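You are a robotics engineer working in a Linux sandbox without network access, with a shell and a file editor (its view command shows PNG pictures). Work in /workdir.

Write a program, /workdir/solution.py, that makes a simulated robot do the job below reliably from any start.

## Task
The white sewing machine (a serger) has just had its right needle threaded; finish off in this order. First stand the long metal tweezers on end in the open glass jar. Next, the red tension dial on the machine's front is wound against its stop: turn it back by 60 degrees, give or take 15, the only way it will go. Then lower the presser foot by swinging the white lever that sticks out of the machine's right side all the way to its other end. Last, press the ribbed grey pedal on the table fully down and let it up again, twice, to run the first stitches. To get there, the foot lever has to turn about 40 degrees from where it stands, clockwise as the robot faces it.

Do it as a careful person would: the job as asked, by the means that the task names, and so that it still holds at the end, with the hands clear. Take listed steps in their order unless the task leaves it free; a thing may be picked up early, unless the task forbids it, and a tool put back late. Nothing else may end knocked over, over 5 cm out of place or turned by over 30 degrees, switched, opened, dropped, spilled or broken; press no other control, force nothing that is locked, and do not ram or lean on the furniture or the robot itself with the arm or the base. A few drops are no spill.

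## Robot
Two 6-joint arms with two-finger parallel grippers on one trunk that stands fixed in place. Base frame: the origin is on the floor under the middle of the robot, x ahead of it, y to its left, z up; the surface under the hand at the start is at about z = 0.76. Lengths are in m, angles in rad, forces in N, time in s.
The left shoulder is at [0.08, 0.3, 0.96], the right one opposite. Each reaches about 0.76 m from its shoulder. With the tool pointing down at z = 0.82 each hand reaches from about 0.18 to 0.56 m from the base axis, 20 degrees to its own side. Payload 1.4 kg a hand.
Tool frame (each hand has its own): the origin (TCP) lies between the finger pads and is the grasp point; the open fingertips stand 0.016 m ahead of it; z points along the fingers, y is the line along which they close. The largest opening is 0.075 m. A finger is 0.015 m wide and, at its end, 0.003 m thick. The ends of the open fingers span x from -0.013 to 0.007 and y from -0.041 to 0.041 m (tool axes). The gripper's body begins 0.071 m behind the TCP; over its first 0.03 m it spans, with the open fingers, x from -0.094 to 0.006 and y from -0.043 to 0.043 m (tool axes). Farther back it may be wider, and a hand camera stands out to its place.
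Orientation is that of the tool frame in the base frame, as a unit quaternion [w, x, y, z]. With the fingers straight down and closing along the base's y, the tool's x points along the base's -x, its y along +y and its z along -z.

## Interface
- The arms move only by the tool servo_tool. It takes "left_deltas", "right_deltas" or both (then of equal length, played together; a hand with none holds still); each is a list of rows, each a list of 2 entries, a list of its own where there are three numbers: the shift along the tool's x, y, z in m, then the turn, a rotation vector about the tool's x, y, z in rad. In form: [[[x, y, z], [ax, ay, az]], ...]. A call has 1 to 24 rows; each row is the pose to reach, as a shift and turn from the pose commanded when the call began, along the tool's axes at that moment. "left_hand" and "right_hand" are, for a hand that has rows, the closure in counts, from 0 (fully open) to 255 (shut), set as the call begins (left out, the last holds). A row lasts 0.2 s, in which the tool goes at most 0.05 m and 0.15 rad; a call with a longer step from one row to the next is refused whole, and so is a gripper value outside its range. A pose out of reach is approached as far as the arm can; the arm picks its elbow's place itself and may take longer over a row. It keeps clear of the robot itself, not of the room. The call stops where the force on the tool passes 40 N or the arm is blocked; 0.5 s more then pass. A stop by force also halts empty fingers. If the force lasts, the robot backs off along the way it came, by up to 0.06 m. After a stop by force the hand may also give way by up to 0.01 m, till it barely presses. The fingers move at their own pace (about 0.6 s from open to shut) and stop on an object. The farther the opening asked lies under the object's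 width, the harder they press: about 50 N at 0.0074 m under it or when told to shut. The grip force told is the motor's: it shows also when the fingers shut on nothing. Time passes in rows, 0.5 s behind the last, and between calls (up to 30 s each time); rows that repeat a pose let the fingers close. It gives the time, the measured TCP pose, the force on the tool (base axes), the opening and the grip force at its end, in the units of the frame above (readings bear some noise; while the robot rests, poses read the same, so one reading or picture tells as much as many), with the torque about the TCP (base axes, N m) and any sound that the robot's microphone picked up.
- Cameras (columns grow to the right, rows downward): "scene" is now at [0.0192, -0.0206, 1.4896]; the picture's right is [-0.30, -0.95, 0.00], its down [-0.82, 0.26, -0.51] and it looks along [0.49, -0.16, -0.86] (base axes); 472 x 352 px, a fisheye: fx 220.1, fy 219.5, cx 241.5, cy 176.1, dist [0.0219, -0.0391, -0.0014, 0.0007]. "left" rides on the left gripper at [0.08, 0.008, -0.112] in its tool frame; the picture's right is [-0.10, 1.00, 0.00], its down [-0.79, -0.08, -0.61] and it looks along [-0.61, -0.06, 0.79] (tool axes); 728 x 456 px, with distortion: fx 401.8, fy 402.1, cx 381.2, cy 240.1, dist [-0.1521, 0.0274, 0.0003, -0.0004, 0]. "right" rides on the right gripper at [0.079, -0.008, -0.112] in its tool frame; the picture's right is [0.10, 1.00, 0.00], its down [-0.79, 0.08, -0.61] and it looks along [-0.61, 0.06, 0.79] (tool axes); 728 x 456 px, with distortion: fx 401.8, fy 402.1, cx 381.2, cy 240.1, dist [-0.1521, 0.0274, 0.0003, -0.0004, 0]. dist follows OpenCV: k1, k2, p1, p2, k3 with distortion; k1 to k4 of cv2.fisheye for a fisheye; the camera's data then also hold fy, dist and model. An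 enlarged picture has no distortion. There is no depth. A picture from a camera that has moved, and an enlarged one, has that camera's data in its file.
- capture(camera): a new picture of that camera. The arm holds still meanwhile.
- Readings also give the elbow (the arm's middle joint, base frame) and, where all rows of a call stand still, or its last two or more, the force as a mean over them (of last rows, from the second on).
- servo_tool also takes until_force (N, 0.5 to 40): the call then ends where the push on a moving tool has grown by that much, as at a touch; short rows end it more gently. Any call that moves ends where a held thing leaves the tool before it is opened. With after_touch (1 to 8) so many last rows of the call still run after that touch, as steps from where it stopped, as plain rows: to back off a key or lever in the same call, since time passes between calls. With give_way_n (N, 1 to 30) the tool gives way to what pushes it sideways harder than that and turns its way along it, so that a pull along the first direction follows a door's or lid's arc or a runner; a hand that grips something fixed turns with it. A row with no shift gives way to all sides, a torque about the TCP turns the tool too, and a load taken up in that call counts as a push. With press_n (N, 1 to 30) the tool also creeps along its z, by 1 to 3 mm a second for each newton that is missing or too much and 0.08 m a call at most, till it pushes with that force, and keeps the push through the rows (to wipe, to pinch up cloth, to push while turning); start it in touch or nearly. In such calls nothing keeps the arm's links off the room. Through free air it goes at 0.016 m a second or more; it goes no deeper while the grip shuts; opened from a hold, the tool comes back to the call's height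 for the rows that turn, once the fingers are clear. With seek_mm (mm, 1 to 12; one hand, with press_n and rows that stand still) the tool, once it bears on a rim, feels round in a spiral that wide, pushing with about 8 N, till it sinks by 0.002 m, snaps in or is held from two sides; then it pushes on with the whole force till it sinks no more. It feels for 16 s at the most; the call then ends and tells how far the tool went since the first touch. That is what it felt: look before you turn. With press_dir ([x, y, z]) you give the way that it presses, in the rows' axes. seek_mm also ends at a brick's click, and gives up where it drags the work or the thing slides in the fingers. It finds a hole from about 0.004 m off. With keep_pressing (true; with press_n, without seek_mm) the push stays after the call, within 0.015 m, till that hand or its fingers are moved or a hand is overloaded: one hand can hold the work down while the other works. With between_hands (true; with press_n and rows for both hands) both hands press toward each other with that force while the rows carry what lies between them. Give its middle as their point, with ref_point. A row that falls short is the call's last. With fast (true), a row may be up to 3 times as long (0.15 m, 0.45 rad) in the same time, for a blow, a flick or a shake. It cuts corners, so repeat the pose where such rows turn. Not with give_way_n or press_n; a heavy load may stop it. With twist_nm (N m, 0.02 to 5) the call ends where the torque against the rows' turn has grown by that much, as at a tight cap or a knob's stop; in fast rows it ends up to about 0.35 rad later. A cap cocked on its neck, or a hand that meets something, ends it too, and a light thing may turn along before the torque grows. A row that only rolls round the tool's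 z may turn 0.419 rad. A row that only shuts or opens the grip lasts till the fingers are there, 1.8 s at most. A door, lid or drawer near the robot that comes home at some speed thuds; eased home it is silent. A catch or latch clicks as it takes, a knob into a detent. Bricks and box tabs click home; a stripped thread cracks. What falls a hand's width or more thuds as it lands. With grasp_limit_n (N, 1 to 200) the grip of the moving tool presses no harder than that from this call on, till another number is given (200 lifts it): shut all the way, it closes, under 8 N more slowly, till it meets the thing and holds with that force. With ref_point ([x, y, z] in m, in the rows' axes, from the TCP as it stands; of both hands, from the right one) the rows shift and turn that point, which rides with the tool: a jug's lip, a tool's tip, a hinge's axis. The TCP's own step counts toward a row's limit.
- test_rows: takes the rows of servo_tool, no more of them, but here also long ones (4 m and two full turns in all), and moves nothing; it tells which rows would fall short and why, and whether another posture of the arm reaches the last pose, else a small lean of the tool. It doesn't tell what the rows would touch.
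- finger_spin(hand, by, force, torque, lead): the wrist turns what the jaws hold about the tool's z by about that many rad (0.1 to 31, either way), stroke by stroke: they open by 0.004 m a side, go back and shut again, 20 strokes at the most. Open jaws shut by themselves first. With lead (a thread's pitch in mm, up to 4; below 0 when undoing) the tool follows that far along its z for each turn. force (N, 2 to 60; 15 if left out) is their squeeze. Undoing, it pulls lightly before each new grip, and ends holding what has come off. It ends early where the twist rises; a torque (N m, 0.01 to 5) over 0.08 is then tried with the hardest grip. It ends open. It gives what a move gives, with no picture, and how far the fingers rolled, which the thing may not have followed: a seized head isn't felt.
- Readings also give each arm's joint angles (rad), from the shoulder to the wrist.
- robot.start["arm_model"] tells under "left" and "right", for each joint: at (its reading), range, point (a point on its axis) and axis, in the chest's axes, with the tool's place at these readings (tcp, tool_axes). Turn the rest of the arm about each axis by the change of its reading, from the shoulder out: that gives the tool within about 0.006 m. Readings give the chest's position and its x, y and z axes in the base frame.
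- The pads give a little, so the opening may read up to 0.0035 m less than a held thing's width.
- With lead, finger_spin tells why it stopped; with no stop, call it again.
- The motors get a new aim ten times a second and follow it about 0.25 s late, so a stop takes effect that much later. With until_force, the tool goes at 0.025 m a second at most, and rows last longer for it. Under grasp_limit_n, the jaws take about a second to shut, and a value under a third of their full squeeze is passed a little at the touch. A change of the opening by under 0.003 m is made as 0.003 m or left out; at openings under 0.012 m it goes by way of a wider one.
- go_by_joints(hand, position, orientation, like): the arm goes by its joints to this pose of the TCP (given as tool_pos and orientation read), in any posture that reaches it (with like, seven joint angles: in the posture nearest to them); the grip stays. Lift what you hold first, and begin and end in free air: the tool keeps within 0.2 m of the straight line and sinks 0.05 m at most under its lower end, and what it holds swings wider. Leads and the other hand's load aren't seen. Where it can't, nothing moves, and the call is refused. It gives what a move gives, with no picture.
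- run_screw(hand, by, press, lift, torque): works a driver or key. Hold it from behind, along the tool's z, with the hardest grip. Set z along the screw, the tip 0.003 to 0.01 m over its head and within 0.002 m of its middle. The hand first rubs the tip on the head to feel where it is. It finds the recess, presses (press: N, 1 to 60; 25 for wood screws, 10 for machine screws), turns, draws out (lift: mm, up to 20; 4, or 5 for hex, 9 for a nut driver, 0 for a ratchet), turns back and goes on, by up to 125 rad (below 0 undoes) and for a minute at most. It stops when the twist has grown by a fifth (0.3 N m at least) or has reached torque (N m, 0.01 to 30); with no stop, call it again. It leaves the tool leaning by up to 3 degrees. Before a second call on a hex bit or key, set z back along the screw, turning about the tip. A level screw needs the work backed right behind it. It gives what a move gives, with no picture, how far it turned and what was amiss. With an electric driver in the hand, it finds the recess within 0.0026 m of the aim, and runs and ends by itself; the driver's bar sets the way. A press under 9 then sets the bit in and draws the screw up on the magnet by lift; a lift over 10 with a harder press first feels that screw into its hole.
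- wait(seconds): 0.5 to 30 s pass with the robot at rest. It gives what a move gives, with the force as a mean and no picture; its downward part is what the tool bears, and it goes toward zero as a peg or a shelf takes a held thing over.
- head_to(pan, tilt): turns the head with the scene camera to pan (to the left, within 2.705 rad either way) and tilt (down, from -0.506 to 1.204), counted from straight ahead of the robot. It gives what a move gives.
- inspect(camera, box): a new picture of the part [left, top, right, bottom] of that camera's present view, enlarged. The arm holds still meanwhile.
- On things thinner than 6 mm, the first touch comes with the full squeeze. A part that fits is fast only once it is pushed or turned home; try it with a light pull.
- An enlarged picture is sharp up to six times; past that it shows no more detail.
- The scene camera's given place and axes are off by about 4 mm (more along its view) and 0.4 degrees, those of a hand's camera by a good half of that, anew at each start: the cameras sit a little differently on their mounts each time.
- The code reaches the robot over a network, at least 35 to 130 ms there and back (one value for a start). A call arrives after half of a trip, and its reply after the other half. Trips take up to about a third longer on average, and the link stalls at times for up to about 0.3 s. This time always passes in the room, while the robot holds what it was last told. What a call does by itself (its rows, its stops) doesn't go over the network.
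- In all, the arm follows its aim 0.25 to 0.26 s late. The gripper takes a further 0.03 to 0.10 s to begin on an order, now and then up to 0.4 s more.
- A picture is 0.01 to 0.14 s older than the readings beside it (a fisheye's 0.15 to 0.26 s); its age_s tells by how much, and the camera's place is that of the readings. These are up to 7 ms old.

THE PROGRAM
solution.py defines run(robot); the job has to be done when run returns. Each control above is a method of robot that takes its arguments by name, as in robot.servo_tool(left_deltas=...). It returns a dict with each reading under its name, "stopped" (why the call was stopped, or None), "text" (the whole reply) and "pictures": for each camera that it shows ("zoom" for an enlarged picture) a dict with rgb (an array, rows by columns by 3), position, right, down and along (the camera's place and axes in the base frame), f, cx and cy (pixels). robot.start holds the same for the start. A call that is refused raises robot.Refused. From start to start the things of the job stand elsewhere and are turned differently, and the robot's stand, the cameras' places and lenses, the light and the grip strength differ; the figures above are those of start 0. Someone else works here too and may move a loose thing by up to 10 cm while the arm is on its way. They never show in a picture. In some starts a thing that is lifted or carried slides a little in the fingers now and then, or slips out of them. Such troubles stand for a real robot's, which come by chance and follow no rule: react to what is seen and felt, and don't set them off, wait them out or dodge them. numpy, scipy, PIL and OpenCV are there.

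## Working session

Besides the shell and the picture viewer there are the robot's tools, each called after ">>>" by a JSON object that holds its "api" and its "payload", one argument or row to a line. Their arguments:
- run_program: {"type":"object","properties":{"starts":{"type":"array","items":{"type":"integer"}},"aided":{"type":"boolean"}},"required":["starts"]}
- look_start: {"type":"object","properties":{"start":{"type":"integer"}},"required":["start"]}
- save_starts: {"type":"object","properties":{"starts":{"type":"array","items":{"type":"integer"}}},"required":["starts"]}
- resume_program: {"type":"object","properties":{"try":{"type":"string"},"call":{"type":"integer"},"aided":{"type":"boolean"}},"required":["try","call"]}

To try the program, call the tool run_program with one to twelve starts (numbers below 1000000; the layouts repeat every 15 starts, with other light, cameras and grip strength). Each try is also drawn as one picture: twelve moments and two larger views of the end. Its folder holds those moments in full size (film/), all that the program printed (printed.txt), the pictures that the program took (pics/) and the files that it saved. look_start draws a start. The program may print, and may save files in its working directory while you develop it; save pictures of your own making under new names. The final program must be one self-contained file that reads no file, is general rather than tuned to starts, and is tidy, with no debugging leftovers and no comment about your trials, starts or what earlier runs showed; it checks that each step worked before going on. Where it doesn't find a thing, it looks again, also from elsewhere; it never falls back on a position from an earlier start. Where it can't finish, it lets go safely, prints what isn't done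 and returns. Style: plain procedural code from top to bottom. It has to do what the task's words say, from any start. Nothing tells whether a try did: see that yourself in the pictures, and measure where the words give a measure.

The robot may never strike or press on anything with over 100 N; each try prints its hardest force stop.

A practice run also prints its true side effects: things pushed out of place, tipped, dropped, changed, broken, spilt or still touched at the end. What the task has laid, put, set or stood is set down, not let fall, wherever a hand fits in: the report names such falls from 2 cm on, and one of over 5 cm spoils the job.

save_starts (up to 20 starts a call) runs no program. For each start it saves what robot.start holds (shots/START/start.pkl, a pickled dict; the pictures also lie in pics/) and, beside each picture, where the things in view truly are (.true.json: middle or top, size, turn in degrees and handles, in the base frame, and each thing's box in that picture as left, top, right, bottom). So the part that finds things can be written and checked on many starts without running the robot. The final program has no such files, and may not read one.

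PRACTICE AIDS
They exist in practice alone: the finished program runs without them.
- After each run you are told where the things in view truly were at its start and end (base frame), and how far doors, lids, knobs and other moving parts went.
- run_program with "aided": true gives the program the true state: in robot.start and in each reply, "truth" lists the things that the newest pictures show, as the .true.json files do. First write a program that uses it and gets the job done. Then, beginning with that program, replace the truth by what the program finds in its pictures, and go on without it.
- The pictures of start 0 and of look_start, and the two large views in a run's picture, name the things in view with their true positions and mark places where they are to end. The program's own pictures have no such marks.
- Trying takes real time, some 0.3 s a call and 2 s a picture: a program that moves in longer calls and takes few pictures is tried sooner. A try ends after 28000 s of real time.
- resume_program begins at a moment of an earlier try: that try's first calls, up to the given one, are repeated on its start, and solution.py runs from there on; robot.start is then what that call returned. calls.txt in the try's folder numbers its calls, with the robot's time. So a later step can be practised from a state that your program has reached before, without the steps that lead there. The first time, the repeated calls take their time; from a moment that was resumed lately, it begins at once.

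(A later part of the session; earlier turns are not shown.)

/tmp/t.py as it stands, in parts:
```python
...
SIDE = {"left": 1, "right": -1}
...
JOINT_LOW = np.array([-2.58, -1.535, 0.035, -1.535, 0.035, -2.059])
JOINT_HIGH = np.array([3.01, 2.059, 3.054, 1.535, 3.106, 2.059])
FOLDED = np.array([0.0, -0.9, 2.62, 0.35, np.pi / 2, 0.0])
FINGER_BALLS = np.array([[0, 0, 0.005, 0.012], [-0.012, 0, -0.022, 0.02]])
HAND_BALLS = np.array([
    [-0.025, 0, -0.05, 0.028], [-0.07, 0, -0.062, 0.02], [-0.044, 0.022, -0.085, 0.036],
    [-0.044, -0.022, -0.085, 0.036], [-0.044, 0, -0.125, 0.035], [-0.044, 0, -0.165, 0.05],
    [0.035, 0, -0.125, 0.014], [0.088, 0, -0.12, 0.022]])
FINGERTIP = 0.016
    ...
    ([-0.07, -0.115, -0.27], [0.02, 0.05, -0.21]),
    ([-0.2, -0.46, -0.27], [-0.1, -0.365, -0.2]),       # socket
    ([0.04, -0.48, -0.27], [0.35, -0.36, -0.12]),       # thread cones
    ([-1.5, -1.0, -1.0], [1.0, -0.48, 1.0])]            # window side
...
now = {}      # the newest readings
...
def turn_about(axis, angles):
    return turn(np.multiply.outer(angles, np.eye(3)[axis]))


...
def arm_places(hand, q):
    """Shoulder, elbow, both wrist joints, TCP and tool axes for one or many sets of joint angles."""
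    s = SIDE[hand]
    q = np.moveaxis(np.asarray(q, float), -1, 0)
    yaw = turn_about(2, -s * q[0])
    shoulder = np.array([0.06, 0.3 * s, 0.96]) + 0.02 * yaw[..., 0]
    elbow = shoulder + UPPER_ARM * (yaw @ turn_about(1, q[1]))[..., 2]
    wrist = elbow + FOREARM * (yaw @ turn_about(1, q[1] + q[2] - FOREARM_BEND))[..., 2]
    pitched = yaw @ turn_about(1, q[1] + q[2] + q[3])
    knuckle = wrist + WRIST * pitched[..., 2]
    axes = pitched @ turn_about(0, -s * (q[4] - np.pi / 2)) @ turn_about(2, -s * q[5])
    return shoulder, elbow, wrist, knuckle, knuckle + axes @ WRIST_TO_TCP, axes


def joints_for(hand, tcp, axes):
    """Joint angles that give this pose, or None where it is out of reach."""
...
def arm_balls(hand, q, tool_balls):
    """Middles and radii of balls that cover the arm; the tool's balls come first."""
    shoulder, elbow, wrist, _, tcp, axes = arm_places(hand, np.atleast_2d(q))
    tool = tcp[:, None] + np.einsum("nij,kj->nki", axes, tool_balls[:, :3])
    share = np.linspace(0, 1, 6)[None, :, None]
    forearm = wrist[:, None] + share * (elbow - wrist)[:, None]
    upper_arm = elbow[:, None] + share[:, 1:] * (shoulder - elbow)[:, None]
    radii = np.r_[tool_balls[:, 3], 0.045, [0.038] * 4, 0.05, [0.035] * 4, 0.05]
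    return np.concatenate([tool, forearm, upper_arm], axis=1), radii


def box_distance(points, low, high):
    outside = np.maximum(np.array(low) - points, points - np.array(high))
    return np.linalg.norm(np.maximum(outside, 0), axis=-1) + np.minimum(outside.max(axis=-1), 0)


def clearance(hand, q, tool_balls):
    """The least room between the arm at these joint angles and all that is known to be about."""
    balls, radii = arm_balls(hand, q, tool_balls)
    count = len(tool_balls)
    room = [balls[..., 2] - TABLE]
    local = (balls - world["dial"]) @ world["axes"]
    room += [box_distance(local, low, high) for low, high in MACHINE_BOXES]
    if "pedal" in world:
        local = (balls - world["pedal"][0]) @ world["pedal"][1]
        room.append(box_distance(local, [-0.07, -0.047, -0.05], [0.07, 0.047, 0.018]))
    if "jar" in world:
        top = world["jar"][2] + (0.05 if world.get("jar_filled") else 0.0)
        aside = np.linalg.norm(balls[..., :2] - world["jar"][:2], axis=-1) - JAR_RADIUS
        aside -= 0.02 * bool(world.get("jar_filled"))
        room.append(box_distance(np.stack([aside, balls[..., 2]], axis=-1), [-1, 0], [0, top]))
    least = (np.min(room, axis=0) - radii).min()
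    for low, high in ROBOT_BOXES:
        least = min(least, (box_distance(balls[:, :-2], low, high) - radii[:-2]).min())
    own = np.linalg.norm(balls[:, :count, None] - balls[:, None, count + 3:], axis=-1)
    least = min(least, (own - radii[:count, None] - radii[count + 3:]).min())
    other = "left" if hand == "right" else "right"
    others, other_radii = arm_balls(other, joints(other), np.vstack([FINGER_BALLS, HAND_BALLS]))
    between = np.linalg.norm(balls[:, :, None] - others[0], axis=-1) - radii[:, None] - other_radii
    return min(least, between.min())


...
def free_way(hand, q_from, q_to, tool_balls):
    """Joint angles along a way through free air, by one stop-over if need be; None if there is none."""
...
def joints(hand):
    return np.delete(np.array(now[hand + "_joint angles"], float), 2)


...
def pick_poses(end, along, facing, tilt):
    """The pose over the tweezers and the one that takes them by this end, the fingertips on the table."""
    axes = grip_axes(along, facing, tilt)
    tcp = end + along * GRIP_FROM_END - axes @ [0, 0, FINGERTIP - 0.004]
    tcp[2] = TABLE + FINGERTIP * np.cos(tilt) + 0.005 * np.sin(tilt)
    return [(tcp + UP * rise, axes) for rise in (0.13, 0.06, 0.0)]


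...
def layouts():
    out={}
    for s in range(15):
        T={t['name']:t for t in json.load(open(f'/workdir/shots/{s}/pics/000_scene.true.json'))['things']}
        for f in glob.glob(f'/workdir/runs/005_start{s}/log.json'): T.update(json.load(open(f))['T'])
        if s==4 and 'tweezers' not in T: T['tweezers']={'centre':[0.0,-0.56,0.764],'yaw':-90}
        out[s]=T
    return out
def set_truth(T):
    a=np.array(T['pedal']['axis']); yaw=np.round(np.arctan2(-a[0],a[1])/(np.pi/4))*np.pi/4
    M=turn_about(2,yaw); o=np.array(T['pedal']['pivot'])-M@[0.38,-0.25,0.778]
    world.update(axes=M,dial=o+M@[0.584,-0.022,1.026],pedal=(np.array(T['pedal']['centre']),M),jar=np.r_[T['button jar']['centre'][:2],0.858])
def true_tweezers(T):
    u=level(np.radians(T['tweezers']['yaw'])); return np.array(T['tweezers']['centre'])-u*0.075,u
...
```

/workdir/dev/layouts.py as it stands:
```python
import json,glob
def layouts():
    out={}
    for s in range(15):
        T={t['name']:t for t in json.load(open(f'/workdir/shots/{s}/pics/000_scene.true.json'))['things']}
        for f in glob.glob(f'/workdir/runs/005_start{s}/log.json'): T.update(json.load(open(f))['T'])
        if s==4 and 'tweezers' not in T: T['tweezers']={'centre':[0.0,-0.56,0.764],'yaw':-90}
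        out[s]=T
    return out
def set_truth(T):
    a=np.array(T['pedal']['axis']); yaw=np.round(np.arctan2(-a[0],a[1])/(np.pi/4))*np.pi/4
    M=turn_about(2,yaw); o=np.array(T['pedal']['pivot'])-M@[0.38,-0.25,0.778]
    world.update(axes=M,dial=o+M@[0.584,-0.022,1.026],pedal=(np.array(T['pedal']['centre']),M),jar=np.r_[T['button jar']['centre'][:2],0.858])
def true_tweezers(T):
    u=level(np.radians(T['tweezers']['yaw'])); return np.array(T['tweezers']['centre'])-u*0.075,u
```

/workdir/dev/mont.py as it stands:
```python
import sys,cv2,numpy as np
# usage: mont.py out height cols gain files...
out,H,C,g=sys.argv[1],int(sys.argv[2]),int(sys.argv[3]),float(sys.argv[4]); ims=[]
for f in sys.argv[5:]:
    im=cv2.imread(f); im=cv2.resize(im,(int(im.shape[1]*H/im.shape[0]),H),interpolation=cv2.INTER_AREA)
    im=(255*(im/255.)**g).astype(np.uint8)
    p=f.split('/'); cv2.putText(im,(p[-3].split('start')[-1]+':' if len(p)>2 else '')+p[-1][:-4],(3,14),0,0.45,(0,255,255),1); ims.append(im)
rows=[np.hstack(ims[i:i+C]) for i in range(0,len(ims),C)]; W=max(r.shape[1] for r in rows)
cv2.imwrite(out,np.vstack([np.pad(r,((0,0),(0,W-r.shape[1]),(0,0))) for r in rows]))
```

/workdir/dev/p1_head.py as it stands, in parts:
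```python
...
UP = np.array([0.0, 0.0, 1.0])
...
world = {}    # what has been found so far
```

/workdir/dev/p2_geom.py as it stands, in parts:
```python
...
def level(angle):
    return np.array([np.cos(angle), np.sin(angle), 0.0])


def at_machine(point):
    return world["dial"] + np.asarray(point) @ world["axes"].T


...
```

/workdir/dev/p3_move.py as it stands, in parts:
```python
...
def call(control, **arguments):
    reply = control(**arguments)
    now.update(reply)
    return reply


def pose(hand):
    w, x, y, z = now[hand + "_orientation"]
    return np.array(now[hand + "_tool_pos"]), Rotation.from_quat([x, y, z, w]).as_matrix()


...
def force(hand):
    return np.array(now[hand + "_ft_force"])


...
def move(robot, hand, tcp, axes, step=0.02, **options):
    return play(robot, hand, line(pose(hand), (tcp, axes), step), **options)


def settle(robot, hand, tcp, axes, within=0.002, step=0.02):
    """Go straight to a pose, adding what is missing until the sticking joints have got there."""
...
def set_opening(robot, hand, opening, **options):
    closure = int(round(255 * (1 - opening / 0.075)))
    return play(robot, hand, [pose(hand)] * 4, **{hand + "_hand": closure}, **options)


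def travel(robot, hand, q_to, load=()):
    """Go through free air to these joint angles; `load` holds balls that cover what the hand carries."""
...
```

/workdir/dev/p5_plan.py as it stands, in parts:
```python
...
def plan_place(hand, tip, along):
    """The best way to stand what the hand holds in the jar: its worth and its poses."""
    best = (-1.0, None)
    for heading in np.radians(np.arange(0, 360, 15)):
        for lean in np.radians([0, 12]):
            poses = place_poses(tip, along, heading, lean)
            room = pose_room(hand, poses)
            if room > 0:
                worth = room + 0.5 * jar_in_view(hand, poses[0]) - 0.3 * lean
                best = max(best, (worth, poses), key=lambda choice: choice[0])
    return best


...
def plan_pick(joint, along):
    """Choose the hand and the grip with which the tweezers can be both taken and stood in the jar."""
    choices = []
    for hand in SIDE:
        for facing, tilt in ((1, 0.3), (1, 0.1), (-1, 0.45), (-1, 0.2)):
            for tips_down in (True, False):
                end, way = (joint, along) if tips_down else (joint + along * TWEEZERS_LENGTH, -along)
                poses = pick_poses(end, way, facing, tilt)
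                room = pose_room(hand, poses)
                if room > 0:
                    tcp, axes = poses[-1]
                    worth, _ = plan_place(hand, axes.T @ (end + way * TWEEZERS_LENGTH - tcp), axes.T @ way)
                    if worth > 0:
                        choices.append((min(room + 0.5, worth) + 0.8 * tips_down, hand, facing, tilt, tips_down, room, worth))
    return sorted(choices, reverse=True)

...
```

View /tmp/a.png

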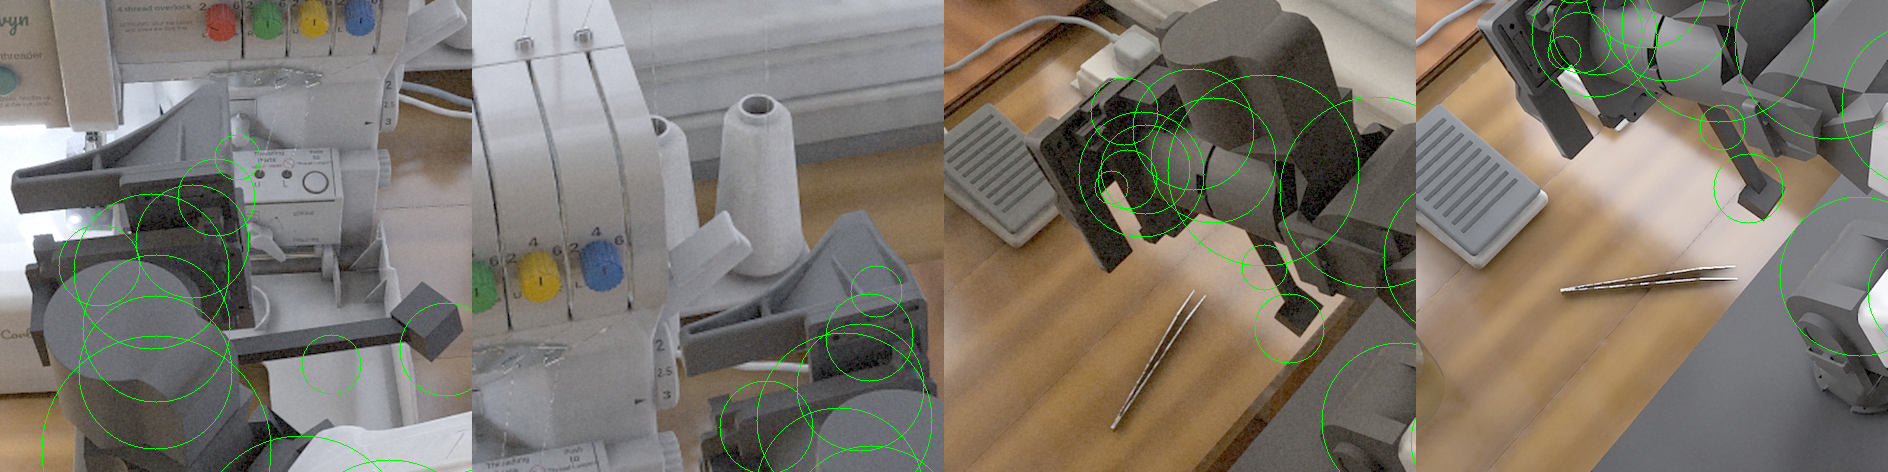

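```bash
cd /workdir/dev && python3 - <<'E'
import re
s=open('p1_head.py').read()
s=s.replace('''    [-0.025, 0, -0.05, 0.028], [-0.07, 0, -0.062, 0.02], [-0.044, 0.022, -0.085, 0.036],
    [-0.044, -0.022, -0.085, 0.036], [-0.044, 0, -0.125, 0.035], [-0.044, 0, -0.165, 0.05],
    [0.035, 0, -0.125, 0.014], [0.088, 0, -0.12, 0.022]])''','''    [-0.02, 0, -0.05, 0.028], [-0.076, 0.018, -0.064, 0.02], [-0.076, -0.018, -0.064, 0.02],
    [-0.044, 0.02, -0.08, 0.033], [-0.044, -0.02, -0.08, 0.033], [-0.044, 0, -0.125, 0.035],
    [-0.044, 0, -0.165, 0.04], [0.035, 0, -0.122, 0.012], [0.087, 0, -0.121, 0.018]])''')
open('p1_head.py','w').write(s)
s=open('p2_geom.py').read()
s=s.replace('''    shoulder, elbow, wrist, _, tcp, axes = arm_places(hand, np.atleast_2d(q))
''','''    shoulder, elbow, wrist, motor, tcp, axes = arm_places(hand, np.atleast_2d(q))
''')
s=s.replace("np.r_[tool_balls[:, 3], 0.045, [0.038] * 4, 0.05, [0.035] * 4, 0.05]","np.r_[tool_balls[:, 3], 0.04, 0.045, [0.035] * 4, 0.05, [0.033] * 4, 0.05]")
s=s.replace("[tool, forearm, upper_arm]","[tool, motor[:, None], forearm, upper_arm]").replace("count + 3","count + 4")
s=s.replace("return shoulder, elbow, wrist, knuckle, knuckle + axes","return shoulder, elbow, wrist, knuckle - 0.055 * pitched[..., 0], knuckle + axes")
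s=s.replace('"""Shoulder, elbow, both wrist joints, TCP','"""Shoulder, elbow, wrist, wrist motor, TCP')
s=s.replace('''        room.append(box_distance(local, [-0.07, -0.047, -0.05], [0.07, 0.047, 0.018]))''','''        room.append(box_distance(local, [-0.07, -0.047, -0.05], [0.07, 0.047, 0.003]))''')
open('p2_geom.py','w').write(s)
s=open('layouts.py').read()
s=s.replace("pedal=(np.array(T['pedal']['centre']),M)","pedal=(np.array(T['pedal']['centre'])+[0,0,.005],M@turn_about(1,-0.21))")
open('layouts.py','w').write(s)
E
cat p1_head.py p2_geom.py p3_move.py p5_plan.py layouts.py - > /tmp/t.py <<'E'
np.set_printoptions(precision=2,suppress=True)
for h in SIDE: now[h+'_joint angles']=np.insert(FOLDED,2,0)
L=layouts()
JOINT_LOW-=1;JOINT_HIGH+=1
for s in (7,8,1,9):
    T=L[s]; set_truth(T); j,u=true_tweezers(T)
    for facing,tilt in((1,.3),(1,0),(-1,.3)):
      for td in (1,0):
        e,w=(j,u) if td else (j+u*.15,-u)
        o=[]
        for p in pick_poses(e,w,facing,tilt)[::2]:
            q=joints_for('right',*p); o+=[q,round(clearance('right',q,HAND_BALLS),3)] if q is not None else [None]
        print(s,facing,tilt,td,*o)
E
python3 /tmp/t.py
```

```text
7 1 0.3 1 [-0.22  0.3   1.87  1.22  1.4   0.58] 0.098 [-0.22  0.58  2.06  0.74  1.4   0.58] 0.004
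7 1 0.3 0 [ 0.94 -0.26  2.44  1.02  1.87 -1.38] 0.03 [ 0.94  0.19  2.71  0.3   1.87 -1.38] -0.013
7 1 0 1 [-0.11  0.06  2.06  1.01  1.57  0.71] 0.113 [-0.11  0.36  2.31  0.47  1.57  0.71] 0.029
7 1 0 0 [ 0.66 -0.32  2.39  1.07  1.57 -1.66] 0.056 [ 0.66  0.07  2.71  0.36  1.57 -1.66] 0.001
7 -1 0.3 1 [-0.02  0.03  2.08  1.25  1.36 -2.37] 0.099 [-0.02  0.32  2.35  0.69  1.36 -2.37] 0.042
7 -1 0.3 0 [ 0.48 -0.33  2.37  1.01  1.86  1.29] 0.074 [0.48 0.04 2.7  0.32 1.86 1.29] -0.02
8 1 0.3 1 [ 0.37  0.33  1.84  1.25  1.7  -0.42] 0.078 [ 0.37  0.6   2.03  0.78  1.7  -0.42] 0.006
8 1 0.3 0 [-0.79 -0.51  2.58  1.08  1.27  1.55] 0.015 [-0.79  0.03  2.91  0.21  1.27  1.55] -0.027
8 1 0 1 [ 0.29  0.06  2.07  1.01  1.57 -0.51] 0.101 [ 0.29  0.36  2.32  0.46  1.57 -0.51] 0.031
8 1 0 0 [-0.43 -0.49  2.49  1.14  1.57  1.91] 0.024 [-0.43 -0.07  2.86  0.36  1.57  1.91] -0.011
8 -1 0.3 1 [0.23 0.02 2.09 1.28 1.73 2.59] 0.097 [0.23 0.32 2.36 0.72 1.73 2.59] 0.026
8 -1 0.3 0 [-0.23 -0.49  2.47  1.    1.31 -1.01] 0.058 [-0.23 -0.1   2.84  0.24  1.31 -1.01] -0.002
1 1 0.3 1 [ 0.49  0.15  2.06  1.14  1.79 -0.83] 0.069 [ 0.49  0.47  2.26  0.61  1.79 -0.83] -0.005
1 1 0.3 0 [-0.72 -0.02  2.23  1.07  1.31  1.06] 0.071 [-0.72  0.35  2.46  0.47  1.31  1.06] 0.031
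1 1 0 1 [ 0.34 -0.05  2.18  1.01  1.57 -1.  ] 0.096 [ 0.34  0.28  2.44  0.42  1.57 -1.  ] 0.011
1 1 0 0 [-0.51 -0.17  2.28  1.03  1.57  1.28] 0.085 [-0.51  0.19  2.57  0.39  1.57  1.28] 0.038
1 -1 0.3 1 [ 0.22 -0.08  2.18  1.17  1.84  2.03] 0.103 [0.22 0.24 2.47 0.57 1.84 2.03] 0.001
1 -1 0.3 0 [-0.36 -0.19  2.27  1.1   1.27 -1.71] 0.089 [-0.36  0.15  2.58  0.46  1.27 -1.71] 0.042
9 1 0.3 1 [ 0.46  0.49  1.61  1.32  1.71 -0.47] 0.076 [ 0.46  0.72  1.8   0.89  1.71 -0.47] -0.008
9 1 0.3 0 [-0.46 -0.34  2.49  0.94  1.28  1.75] 0.048 [-0.46  0.14  2.78  0.17  1.28  1.75] 0.026
9 1 0 1 [ 0.39  0.23  1.87  1.04  1.57 -0.56] 0.103 [ 0.39  0.49  2.11  0.55  1.57 -0.56] 0.018
9 1 0 0 [-0.19 -0.29  2.37  1.06  1.57  2.01] 0.07 [-0.19  0.1   2.68  0.36  1.57  2.01] 0.038
9 -1 0.3 1 [0.33 0.19 1.9  1.3  1.74 2.55] 0.096 [0.33 0.45 2.15 0.79 1.74 2.55] 0.026
9 -1 0.3 0 [-0.04 -0.27  2.34  0.91  1.32 -0.96] 0.085 [-0.04  0.08  2.66  0.23  1.32 -0.96] 0.026
```

```bash
cd /workdir/dev && python3 - <<'E'
s=open('p5_plan.py').read()
s=s.replace("((1, 0.3), (1, 0.1), (-1, 0.45), (-1, 0.2))","((1, 0.0), (1, 0.25), (-1, 0.0), (-1, 0.35))")
s=s.replace("np.radians([0, 12])","np.radians([10, 20])")
open('p5_plan.py','w').write(s)
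E
cat > devutil.py <<'E'
import json,pickle
LOG=[]
np.set_printoptions(precision=4,suppress=True,linewidth=200)
def log(*a): LOG.append(f"{now.get('time',0):.0f}s "+' '.join(str(x) for x in a)); open('log.txt','w').write('\n'.join(LOG)+'\n')
def things(r):
    t=r.get('truth',[]); t=t['things'] if isinstance(t,dict) else t
    return {x['name']:x for x in t}
def extra(r): return [l for l in r['text'].split('\n') if not l.startswith(('left','right','chest','head','time'))]
def set_truth(T):
    a=np.array(T['pedal']['axis']); yaw=np.round(np.arctan2(-a[0],a[1])/(np.pi/4))*np.pi/4
    M=turn_about(2,yaw); o=np.array(T['pedal']['pivot'])-M@[0.38,-0.25,0.778]
    world.update(axes=M,dial=o+M@[0.584,-0.022,1.026],pedal=(np.array(T['pedal']['centre'])+[0,0,.005],M@turn_about(1,-0.21)),jar=np.r_[T['button jar']['centre'][:2],0.858])
def true_tweezers(T):
    u=level(np.radians(T['tweezers']['yaw'])); return np.array(T['tweezers']['centre'])-u*0.075,u
E
cat > p4_cam.py <<'E'
# ---------------------------------------------------------------- cameras

def camera_axes(picture):
    return np.array([picture["right"], picture["down"], picture["along"]], float)


def project(picture, points):
    """Pixels at which points of the base frame show in a picture."""
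    x, y, z = np.moveaxis((np.asarray(points, float) - picture["position"]) @ camera_axes(picture).T, -1, 0)
    if picture.get("model") == "fisheye":
        aside = np.hypot(x, y) + 1e-12
        angle = np.arctan2(aside, z)
        scale = angle * np.polyval([*picture["dist"][::-1], 1], angle ** 2) / aside
    else:
        scale = 1 / np.maximum(z, 1e-3)
        if picture.get("model") == "radial":
            scale = scale * np.polyval([picture["dist"][1], picture["dist"][0], 1], (x * x + y * y) * scale ** 2)
    return np.stack([picture["cx"] + picture["f"] * x * scale,
                     picture["cy"] + picture.get("fy", picture["f"]) * y * scale], axis=-1)


def head_view(robot, point):
    """Turn the head to a point and take the wide picture."""
    x, y, z = np.asarray(point) - [0.02, 0.0, 1.5]
    call(robot.head_to, pan=float(np.arctan2(y, x)), tilt=float(min(1.2, np.arctan2(-z, np.hypot(x, y)))))
    call(robot.wait, seconds=0.5)
    return call(robot.capture, camera="scene")["pictures"]["scene"]


def enlarged(robot, camera, wide, point, reach):
    """An enlarged picture that shows about `reach` metres to each side of a point."""
    height, width = wide["rgb"].shape[:2]
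    half = min(wide["f"] * reach / np.linalg.norm(point - wide["position"]), height / 2 - 1)
    u, v = np.clip(project(wide, point), half, [width - half - 1, height - half - 1])
    box = [int(round(edge)) for edge in (u - half, v - half, u + half, v + half)]
    return call(robot.inspect, camera=camera, box=box)["pictures"]["zoom"]


def head_look(robot, point, reach):
    return enlarged(robot, "scene", head_view(robot, point), point, reach)


E
cat > e3.py <<'E'
def fold(robot):
    rows={}
    for hand in SIDE:
        p,R=pose(hand); rows[hand+'_deltas']=[[(R.T@(np.array([0.29-p[0],0,0.09])*k/6)).tolist(),[0,0,0]] for k in range(1,7)]
    call(robot.servo_tool,**rows)
    for hand in SIDE:
        p,R=arm_places(hand,FOLDED)[4:]; q=Rotation.from_matrix(R).as_quat()
        call(robot.go_by_joints,hand=hand,position=p.tolist(),orientation=[q[3],*q[:3]],like=np.insert(FOLDED,2,0).tolist())
def run(robot):
    now.update(robot.start); T=things(robot.start); set_truth(T)
    for P in ([-0.3,-0.25,-0.26],[-0.3,-0.1,-0.26]):
        head_look(robot,at_machine(P),0.19); T.update(things(now))
    fold(robot)
    for P in ([-0.3,-0.25,-0.26],[-0.3,-0.1,-0.26]):
        if 'tweezers' not in T: head_look(robot,at_machine(P),0.19); T.update(things(now))
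    j,u=true_tweezers(T); log(T['tweezers'])
    _,h,facing,tilt,td,*_=c=plan_pick(j,u)[0]; log(c)
    e,w=(j,u) if td else (j+u*.15,-u)
    P=pick_poses(e,w,facing,tilt); p,R=P[-1]
    set_opening(robot,h,0.04)
    travel(robot,h,joints_for(h,*P[0])); log('hover',pose(h)[0]-P[0][0]); call(robot.capture,camera=h); T.update(things(now)); log(T['tweezers']['centre'])
    for rise in (0.06,0.02):
        settle(robot,h,p+UP*rise,R); log(rise,pose(h)[0]-p,force(h)); call(robot.capture,camera=h)
    move(robot,h,p-UP*0.02,R,step=0.004,until_force=5); log('touch',pose(h)[0]-p,force(h),now['stopped'],extra(now))
    call(robot.wait,seconds=0.5); log('wait',pose(h)[0]-p,force(h))
    set_opening(robot,h,0); log('shut',pose(h)[0]-p,force(h),now[h+'_finger_gap'],now[h+'_gripper_force'],extra(now))
    call(robot.capture,camera=h); T.update(things(now)); log(T['tweezers'],T['tweezer leg'])
    tcp,axes=pose(h); j,u=true_tweezers(T); e,w=(j,u) if td else (j+u*.15,-u)
    tip,along=axes.T@(e+w*.15-tcp),axes.T@w; log('tip',tip,along)
    def rep(n):
        t=things(now); tcp,axes=pose(h)
        log(n,'pred centre',tcp+axes@(tip-along*.075),'dir',axes@along,'true',[{k:v for k,v in t[x].items() if k in('centre','yaw','tilt','pivot','axis','foot_top_z')} for x in('tweezers','tweezer leg') if x in t],now[h+'_finger_gap'])
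    settle(robot,h,tcp+UP*0.14,axes,within=0.01); call(robot.capture,camera=h); rep('lift')
    worth,Q=plan_place(h,tip,along); log(worth,joints_for(h,*Q[0]))
    head_look(robot,world['jar'],0.12)
    load=[[*(tip-along*k),0.008] for k in(0,0.03,0.06,0.09)]
    travel(robot,h,joints_for(h,*Q[0]),load); settle(robot,h,*Q[0])
    head_look(robot,world['jar'],0.12); rep('above'); log('jar',things(now).get('button jar',{}).get('centre'),world['jar']); call(robot.capture,camera=h)
    settle(robot,h,*Q[1]); head_look(robot,world['jar'],0.12); rep('mouth')
    settle(robot,h,Q[2][0]+(Q[1][0]-Q[2][0])*0.25,Q[2][1]); log(force(h))
    move(robot,h,Q[2][0]-UP*0.008,Q[2][1],step=0.003,until_force=3); log('floor',pose(h)[0]-Q[2][0],force(h),now['stopped'])
    head_look(robot,world['jar'],0.12); rep('down'); call(robot.capture,camera=h)
    set_opening(robot,h,0.03); log(extra(now))
    tcp,axes=pose(h); settle(robot,h,tcp-axes[:,2]*0.06+UP*0.04,axes,within=0.01)
    travel(robot,h,FOLDED); head_look(robot,world['jar'],0.12); rep('end')
E
cat p1_head.py p2_geom.py p3_move.py p4_cam.py p5_plan.py devutil.py e3.py > ../solution.py
```

```text
(no output)
```

>>> {"api": "run_program", "payload": {
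  "starts": [0,4],
  "aided": true
}}

```text
start 0: the program ran to its end; ended at 67 s after 67 calls; force stops 0; side effects: none; picture: runs/007_start0/film.png
truly, at the start (base frame, m): tweezers middle [0.293, -0.105, 0.764], turned 79.0 degrees; button jar middle [0.255, 0.153, 0.809], turned -68.0 degrees; foot lever middle [0.662, -0.158, 0.951], turned to 36.0 degrees (shut -8.0, open 36.0); pedal middle [0.442, -0.25, 0.797], turned to -0.0 degrees (shut 0.0, open 12.0); foot control middle [0.442, -0.25, 0.769], turned -90.0 degrees; woven swatch middle [0.44, 0.369, 0.761], its own corners [[0.374, 0.409, 0.761], [0.38, 0.324, 0.761], [0.505, 0.33, 0.761], [0.499, 0.414, 0.761]], 100% lying open; serger plug middle [0.435, -0.435, 0.801], turned -90.0 degrees; woven swatch middle [0.445, 0.484, 0.761], its own corners [[0.386, 0.533, 0.761], [0.379, 0.449, 0.761], [0.503, 0.435, 0.761], [0.51, 0.519, 0.761]], 100% lying open; pin dish middle [0.595, 0.322, 0.771], turned -90.0 degrees; tweezer leg middle [0.297, -0.114, 0.764], turned to -0.0 degrees (shut 0.0, open 5.0); serger cord middle [0.644, -0.31, 0.792]; front cover middle [0.517, -0.08, 0.786], turned to 90.0 degrees (shut 0.0, open 90.0); lint brush middle [0.571, 0.469, 0.765], turned -85.0 degrees; needle pack middle [0.635, 0.4, 0.763], turned -96.0 degrees; foot control cord middle [0.667, -0.238, 0.788]; thread cone middle [0.662, -0.429, 0.84], turned -20.0 degrees
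truly, at the end (base frame, m): tweezers middle [0.257, 0.159, 0.831], turned -56.0 degrees; button jar middle [0.255, 0.153, 0.809], turned -68.0 degrees; red tension dial middle [0.591, -0.022, 1.026], turned to -60.0 degrees (shut -60.0, open 60.0); foot lever middle [0.662, -0.158, 0.951], turned to 36.0 degrees (shut -8.0, open 36.0); pedal middle [0.442, -0.25, 0.797], turned to -0.0 degrees (shut 0.0, open 12.0); tweezer leg middle [0.25, 0.159, 0.838], turned to -0.0 degrees (shut 0.0, open 5.0); foot control middle [0.442, -0.25, 0.769], turned -90.0 degrees; woven swatch middle [0.44, 0.369, 0.761], its own corners [[0.374, 0.409, 0.761], [0.38, 0.324, 0.761], [0.505, 0.33, 0.761], [0.499, 0.414, 0.761]], 100% lying open; blue tension dial middle [0.591, -0.101, 1.026], turned to -0.0 degrees (shut -60.0, open 60.0); woven swatch middle [0.445, 0.484, 0.761], its own corners [[0.386, 0.533, 0.761], [0.379, 0.449, 0.761], [0.503, 0.435, 0.761], [0.51, 0.519, 0.761]], 100% lying open; needle air button middle [0.596, 0.11, 0.983], slid to -0.0 (shut 0.0, open 0.003); front cover middle [0.517, -0.08, 0.786], turned to 90.0 degrees (shut 0.0, open 90.0); yellow tension dial middle [0.591, -0.075, 1.026], turned to -0.0 degrees (shut -60.0, open 60.0); green tension dial middle [0.591, -0.048, 1.026], turned to -0.0 degrees (shut -60.0, open 60.0); pin dish middle [0.595, 0.322, 0.771], turned -90.0 degrees; serger cord middle [0.644, -0.31, 0.792]
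truly, parts that move: foot lever turns from -8 (shut) to 36 (open) degrees: 36 at the start, 36 to 36 on the way, 36 at the end; pedal turns from 0 (shut) to 12 (open) degrees: -0 at the start, -0 to -0 on the way, -0 at the end; tweezer leg turns from 0 (shut) to 5 (open) degrees: -0 at the start, -0 to 4.4 on the way, -0 at the end; front cover turns from 0 (shut) to 90 (open) degrees: 90 at the start, 90 to 90 on the way, 90 at the end; red tension dial turns from -60 (shut) to 60 (open) degrees: -60 at the start, -60 to -60 on the way, -60 at the end; looper air button slides from 0 (shut) to 2 (open) mm: -0 at the start, -0 to -0 on the way, -0 at the end; needle bar slides from 0 (shut) to 25 (open) mm: 0 at the start, 0 to 0 on the way, 0 at the end; threading lever turns from 0 (shut) to 80 (open) degrees: -0 at the start, -0 to -0 on the way, -0 at the end

start 4: the program crashed; ended at 10 s after 11 calls; force stops 0; side effects: none; picture: runs/007_start4/film.png
truly, at the start (base frame, m): button jar middle [0.267, -0.251, 0.809], turned -171.0 degrees; foot lever middle [0.357, -0.651, 0.951], turned to 36.0 degrees (shut -8.0, open 36.0); pedal middle [0.136, -0.56, 0.797], turned to -0.0 degrees (shut 0.0, open 12.0); feed dog middle [0.484, -0.463, 0.869], slid to 0.0 (shut -0.003, open 0.003); needle bar middle [0.483, -0.466, 0.927], slid to 0.0 (shut 0.0, open 0.025); presser foot middle [0.497, -0.477, 0.892], slid to 0.005 (shut -0.001, open 0.005); front cover middle [0.309, -0.493, 0.786], turned to 90.0 degrees (shut 0.0, open 90.0); white thread tail middle [0.543, -0.486, 0.872]; serger middle [0.455, -0.599, 1.005], turned -135.0 degrees; woven swatch middle [0.572, -0.121, 0.761], its own corners [[0.554, -0.046,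 0.761], [0.498, -0.11, 0.761], [0.59, -0.194, 0.761], [0.645, -0.13, 0.761]], 100% lying open; pin dish middle [0.648, -0.264, 0.771], turned -135.0 degrees; pin cushion middle [0.658, -0.423, 0.783], turned -135.0 degrees; needle pack middle [0.732, -0.237, 0.763], turned -141.0 degrees; woven swatch middle [0.656, -0.043, 0.761], its own corners [[0.65, 0.034, 0.761], [0.585, -0.021, 0.761], [0.663, -0.119, 0.761], [0.728, -0.064, 0.761]], 100% lying open; laminated threading chart middle [0.726, -0.502, 0.896], turned -135.0 degrees; foot control middle [0.136, -0.56, 0.769], turned -135.0 degrees
truly, at the end (base frame, m): tweezers middle [0.037, -0.486, 0.764], turned 72.0 degrees; button jar middle [0.267, -0.251, 0.809], turned -171.0 degrees; red tension dial middle [0.402, -0.504, 1.026], turned to -60.0 degrees (shut -60.0, open 60.0); foot lever middle [0.357, -0.651, 0.951], turned to 36.0 degrees (shut -8.0, open 36.0); pedal middle [0.136, -0.56, 0.797], turned to -0.0 degrees (shut 0.0, open 12.0); needle air button middle [0.499, -0.415, 0.983], slid to -0.0 (shut 0.0, open 0.003); green tension dial middle [0.383, -0.523, 1.026], turned to -0.0 degrees (shut -60.0, open 60.0); yellow tension dial middle [0.365, -0.541, 1.026], turned to -0.0 degrees (shut -60.0, open 60.0); needle bar middle [0.483, -0.466, 0.927], slid to 0.0 (shut 0.0, open 0.025); feed dog middle [0.484, -0.463, 0.869], slid to 0.0 (shut -0.003, open 0.003); presser foot middle [0.497, -0.477, 0.892], slid to 0.005 (shut -0.001, open 0.005); front cover middle [0.309, -0.493, 0.786], turned to 90.0 degrees (shut 0.0, open 90.0); looper fine-tuning knob middle [0.434, -0.554, 0.878], turned to -0.0 degrees (shut -90.0, open 50.0); serger middle [0.455, -0.599, 1.005], turned -135.0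 degrees; foot control middle [0.136, -0.56, 0.769], turned -135.0 degrees; woven swatch middle [0.572, -0.121, 0.761], its own corners [[0.554, -0.046, 0.761], [0.498, -0.11, 0.761], [0.59, -0.194, 0.761], [0.645, -0.13, 0.761]], 100% lying open
truly, parts that move: foot lever turns from -8 (shut) to 36 (open) degrees: 36 at the start, 36 to 36 on the way, 36 at the end; pedal turns from 0 (shut) to 12 (open) degrees: -0 at the start, -0 to -0 on the way, -0 at the end; feed dog slides from -3 (shut) to 3 (open) mm: 0 at the start, 0 to 0 on the way, 0 at the end; needle bar slides from 0 (shut) to 25 (open) mm: 0 at the start, 0 to 0 on the way, 0 at the end; presser foot slides from -1 (shut) to 5 (open) mm: 5 at the start, 5 to 5 on the way, 5 at the end; front cover turns from 0 (shut) to 90 (open) degrees: 90 at the start, 90 to 90 on the way, 90 at the end; tweezer leg turns from 0 (shut) to 5 (open) degrees: -0 at the start, -0 to -0 on the way, -0 at the end; red tension dial turns from -60 (shut) to 60 (open) degrees: -60 at the start, -60 to -60 on the way, -60 at the end
Traceback (most recent call last):
  File "solution.py", line 401, in run
    _,h,facing,tilt,td,*_=c=plan_pick(j,u)[0]; log(c)
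                            ~~~~~~~~~~~~~~^^^
IndexError: list index out of range
```

```bash
cd /workdir
cut -c1-420 runs/007_start0/log.txt; python3 dev/mont.py /tmp/a.png 300 4 0.7 $(ls runs/007_start0/pics/*.png | grep -v scene | grep -v 000_ | tail -n +3)
```

```text
10s {'name': 'tweezers', 'centre': [0.293, -0.105, 0.764], 'size': [0.15, 0.007, 0.008], 'yaw': 79.0, 'tilt': 0, 'foot_top_z': [0.76, 0.768]}
10s (np.float64(1.9364550315005236), 'right', -1, 0.35, True, 1.0, np.float64(1.1364550315005235))
16s hover [ 0.0021 -0.002  -0.0019]
16s [0.293, -0.105, 0.764]
20s 0.06 [-0.0009  0.0001  0.0583] [1.9 1.3 0.7]
22s 0.02 [-0.0003  0.0004  0.02  ] [-0.7 -0.5  1.5]
24s touch [-0.0015 -0.0012  0.0059] [0.5 1.6 0.7] stopped in row 6 (right hand): the force on the tool changed by as much as was asked; the commanded pose now lies on the row's line, as far along as the tool got ["stopped in row 6 (right hand): the force on the tool changed by as much as was asked; the commanded pose now lies on the row's line, as far along as the tool got"]
25s wait [-0.0018 -0.001   0.0059] [0.  0.  0.9]
26s shut [-0.0023 -0.0013  0.0058] [-0.7  0.4 -0.3] 0.0019 49.6 []
26s {'name': 'tweezers', 'centre': [0.291, -0.105, 0.764], 'size': [0.15, 0.007, 0.008], 'yaw': 77.0, 'tilt': 4, 'foot_top_z': [0.76, 0.769]} {'name': 'tweezer leg', 'centre': [0.291, -0.112, 0.764], 'moves': 'turns', 'axis': [0.07, -0.01, 1.0], 'pivot': [0.279, -0.168, 0.764], 'now': 4.4, 'shut_open': [0.0, 5.0]}
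26s tip [-0.1195 -0.0027  0.0622] [-0.9416 -0.0341  0.3349]
28s lift pred centre [ 0.2892 -0.1079  0.899 ] dir [ 0.2239  0.9746 -0.0104] true [{'centre': [0.288, -0.106, 0.899], 'yaw': 77.0, 'tilt': 5, 'foot_top_z': [0.894, 0.904]}, {'centre': [0.288, -0.114, 0.899], 'axis': [0.09, -0.01, 1.0], 'pivot': [0.276, -0.17, 0.9]}] 0.0019
28s 1.272329497052912 [0.9525 0.7393 1.0382 1.1654 0.7073 1.7935]
43s above pred centre [0.2208 0.1877 0.9576] dir [ 0.2393 -0.2395 -0.941 ] true [{'centre': [0.236, 0.17, 0.946], 'yaw': -57.0, 'tilt': 71, 'foot_top_z': [0.874, 1.019]}, {'centre': [0.233, 0.172, 0.954], 'axis': [0.69, -0.65, 0.32], 'pivot': [0.222, 0.186, 1.008]}] 0.0019
43s jar [0.255, 0.153, 0.809] [0.255 0.153 0.858]
51s mouth pred centre [0.2368 0.171  0.8971] dir [ 0.2424 -0.2392 -0.9402] true [{'centre': [0.25, 0.154, 0.887], 'yaw': -56.0, 'tilt': 71, 'foot_top_z': [0.815, 0.96]}, {'centre': [0.248, 0.155, 0.894], 'axis': [0.69, -0.65, 0.32], 'pivot': [0.237, 0.17, 0.949]}] 0.0019
53s [-1.9 -1.3  1.6]
54s floor [-0.0062  0.0048  0.0135] [2.1 2.4 0. ] stopped in row 2 (right hand): the force on the tool changed by as much as was asked; the commanded pose now lies on the row's line, as far along as the tool got
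56s down pred centre [0.2464 0.1603 0.8509] dir [ 0.2366 -0.2413 -0.9412] true [{'centre': [0.26, 0.143, 0.842], 'yaw': -57.0, 'tilt': 72, 'foot_top_z': [0.77, 0.915]}, {'centre': [0.257, 0.145, 0.85], 'axis': [0.69, -0.65, 0.31], 'pivot': [0.247, 0.159, 0.904]}] 0.0019
58s []
67s end pred centre [ 0.3694 -0.2982  1.021 ] dir [ 0.7456 -0.0454  0.6648] true [{'centre': [0.257, 0.159, 0.831], 'yaw': -56.0, 'tilt': 60, 'foot_top_z': [0.764, 0.898]}, {'centre': [0.25, 0.159, 0.838], 'axis': [0.53, -0.68, 0.5], 'pivot': [0.237, 0.184, 0.887]}] 0.0299
```

View /tmp/a.png

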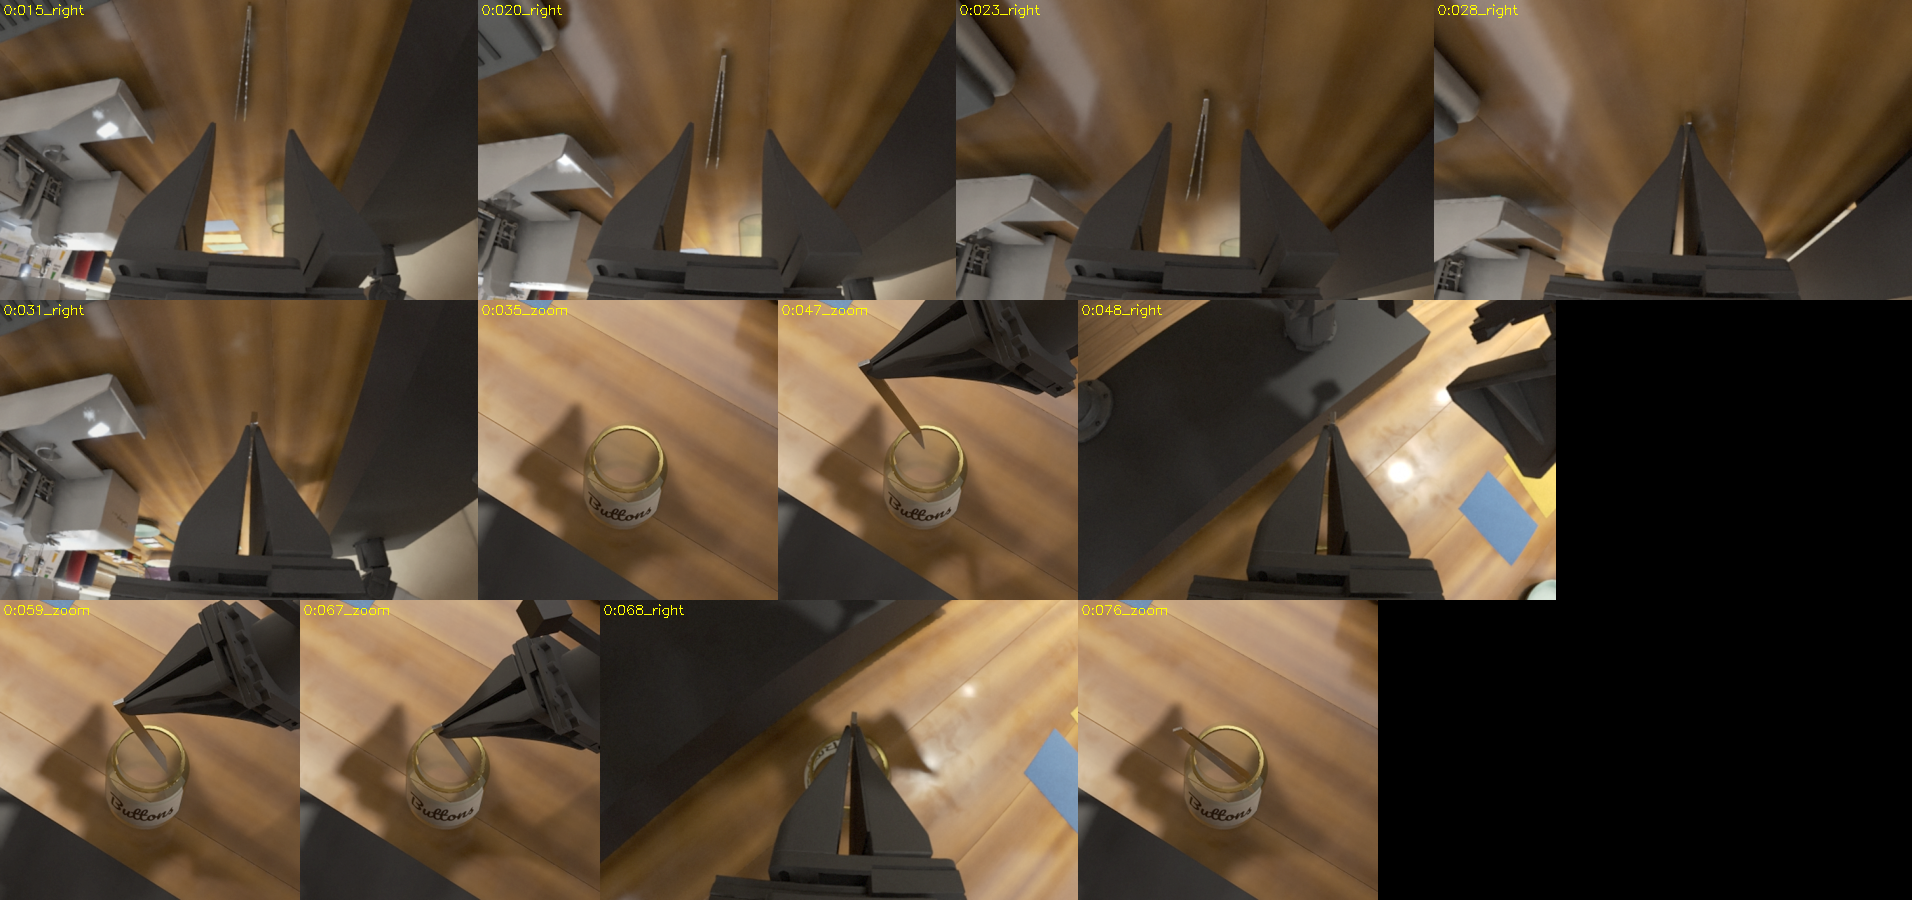

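```bash
cd /workdir/dev && python3 - <<'E'
s=open('p1_head.py').read()
s=s.replace("""    ([-0.2, -0.46, -0.27], [-0.1, -0.365, -0.2]),       # socket
""","""    ([-0.2, -0.46, -0.27], [-0.1, -0.365, -0.24]),      # socket
    ([-0.17, -0.432, -0.27], [-0.1, -0.394, -0.203]),   # plug
""")
open('p1_head.py','w').write(s)
s=open('layouts.py').read()
s=s.replace("[0.0,-0.56,0.764],'yaw':-90","[0.037,-0.486,0.764],'yaw':72")
open('layouts.py','w').write(s)
s=open('e3.py').read()
s=s[:s.index("    worth,Q=plan_place")]+'''    load=[[*(tip-along*k),0.008] for k in(0,0.03,0.06,0.09)]
    rng=np.random.default_rng(1); D=[]
    B=np.vstack([FINGER_BALLS,HAND_BALLS,load])
    while len(D)<30:
        q=rng.uniform([-1.6,-.6,.8,-1.2,.4,-1.8],[1.2,1.3,2.6,1.2,2.7,1.8]); p,R=arm_places(h,q)[4:]
        loc=(p-world['dial'])@world['axes']
        if not(-.4<loc[0]<-.05 and -.35<loc[1]<.25 and .85<p[2]<1.12 and R[2,2]<.2) or clearance(h,q,B)<0.05 or free_way(h,joints(h),q,B) is None: continue
        travel(robot,h,q,load); call(robot.capture,camera=h); t=things(now)
        D.append(dict(pose=pose(h),q=joints(h),tw=t.get('tweezers'),leg=t.get('tweezer leg'),gap=now[h+'_finger_gap'],hand=h))
        pickle.dump(D,open('D.pkl','wb'))
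    travel(robot,h,joints_for(h,*P[0]),load); settle(robot,h,tcp+UP*0.003,axes); set_opening(robot,h,0.04); settle(robot,h,*P[0])
'''
s=s.replace("((1, 0.0), (1, 0.25), (-1, 0.0), (-1, 0.35))","")
s=s.replace("c=plan_pick(j,u)[0]","c=[x for x in plan_pick(j,u) if x[2]==1][0]")
open('e4.py','w').write(s)
E
cat p1_head.py p2_geom.py p3_move.py p5_plan.py layouts.py - > /tmp/t.py <<'E'
for h in SIDE: now[h+'_joint angles']=np.insert(FOLDED,2,0)
for s,T in layouts().items():
    set_truth(T); c=plan_pick(*true_tweezers(T))
    print(s,len(c),[(x[1][0],x[2],x[3],int(x[4]),round(float(x[5]),1),round(float(x[6]),1)) for x in c[:3]])
E
python3 /tmp/t.py; cat p1_head.py p2_geom.py p3_move.py p4_cam.py p5_plan.py devutil.py e4.py > ../solution.py
```

```text
0 4 [('r', -1, 0.35, 1, 1.0, 1.1), ('r', 1, 0.0, 0, 1.0, 1.4), ('l', -1, 0.35, 0, 1.0, 1.1)]
1 4 [('r', 1, 0.25, 0, 1.0, 1.4), ('r', 1, 0.0, 1, 0.1, 1.4), ('r', 1, 0.0, 0, 1.0, 1.4)]
2 5 [('r', 1, 0.25, 1, 1.0, 1.4), ('r', 1, 0.0, 1, 1.0, 1.4), ('r', -1, 0.35, 1, 0.6, 1.1)]
3 2 [('r', 1, 0.25, 1, 1.0, 1.4), ('r', 1, 0.0, 1, 0.4, 1.4)]
4 2 [('r', 1, 0.0, 1, 0.7, 1.3), ('r', 1, 0.25, 1, 0.1, 1.4)]
5 3 [('r', 1, 0.25, 1, 1.0, 1.4), ('r', 1, 0.0, 1, 0.9, 1.4), ('l', 1, 0.0, 1, 0.6, 1.4)]
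6 2 [('r', -1, 0.35, 1, 0.9, 1.1), ('r', 1, 0.0, 0, 1.0, 1.4)]
7 2 [('r', 1, 0.0, 1, 0.8, 1.4), ('r', 1, 0.25, 1, 0.0, 1.4)]
8 2 [('r', 1, 0.0, 1, 0.9, 1.4), ('r', 1, 0.25, 1, 0.1, 1.4)]
9 4 [('r', 1, 0.0, 1, 0.4, 1.4), ('r', 1, 0.25, 0, 0.8, 1.4), ('r', -1, 0.35, 0, 0.6, 1.1)]
10 5 [('r', 1, 0.25, 1, 1.0, 1.4), ('r', 1, 0.0, 1, 1.0, 1.4), ('r', -1, 0.35, 1, 1.0, 1.1)]
11 1 [('r', -1, 0.35, 1, 1.0, 1.1)]
12 6 [('r', 1, 0.0, 1, 0.7, 1.4), ('l', -1, 0.35, 1, 1.0, 1.1), ('r', 1, 0.25, 1, 0.5, 1.4)]
13 5 [('l', 1, 0.0, 1, 0.9, 1.4), ('l', 1, 0.25, 1, 0.8, 1.4), ('l', -1, 0.35, 1, 0.8, 1.1)]
14 4 [('r', 1, 0.25, 1, 0.7, 1.4), ('r', -1, 0.35, 1, 1.0, 1.1), ('r', 1, 0.0, 1, 0.1, 1.4)]
```

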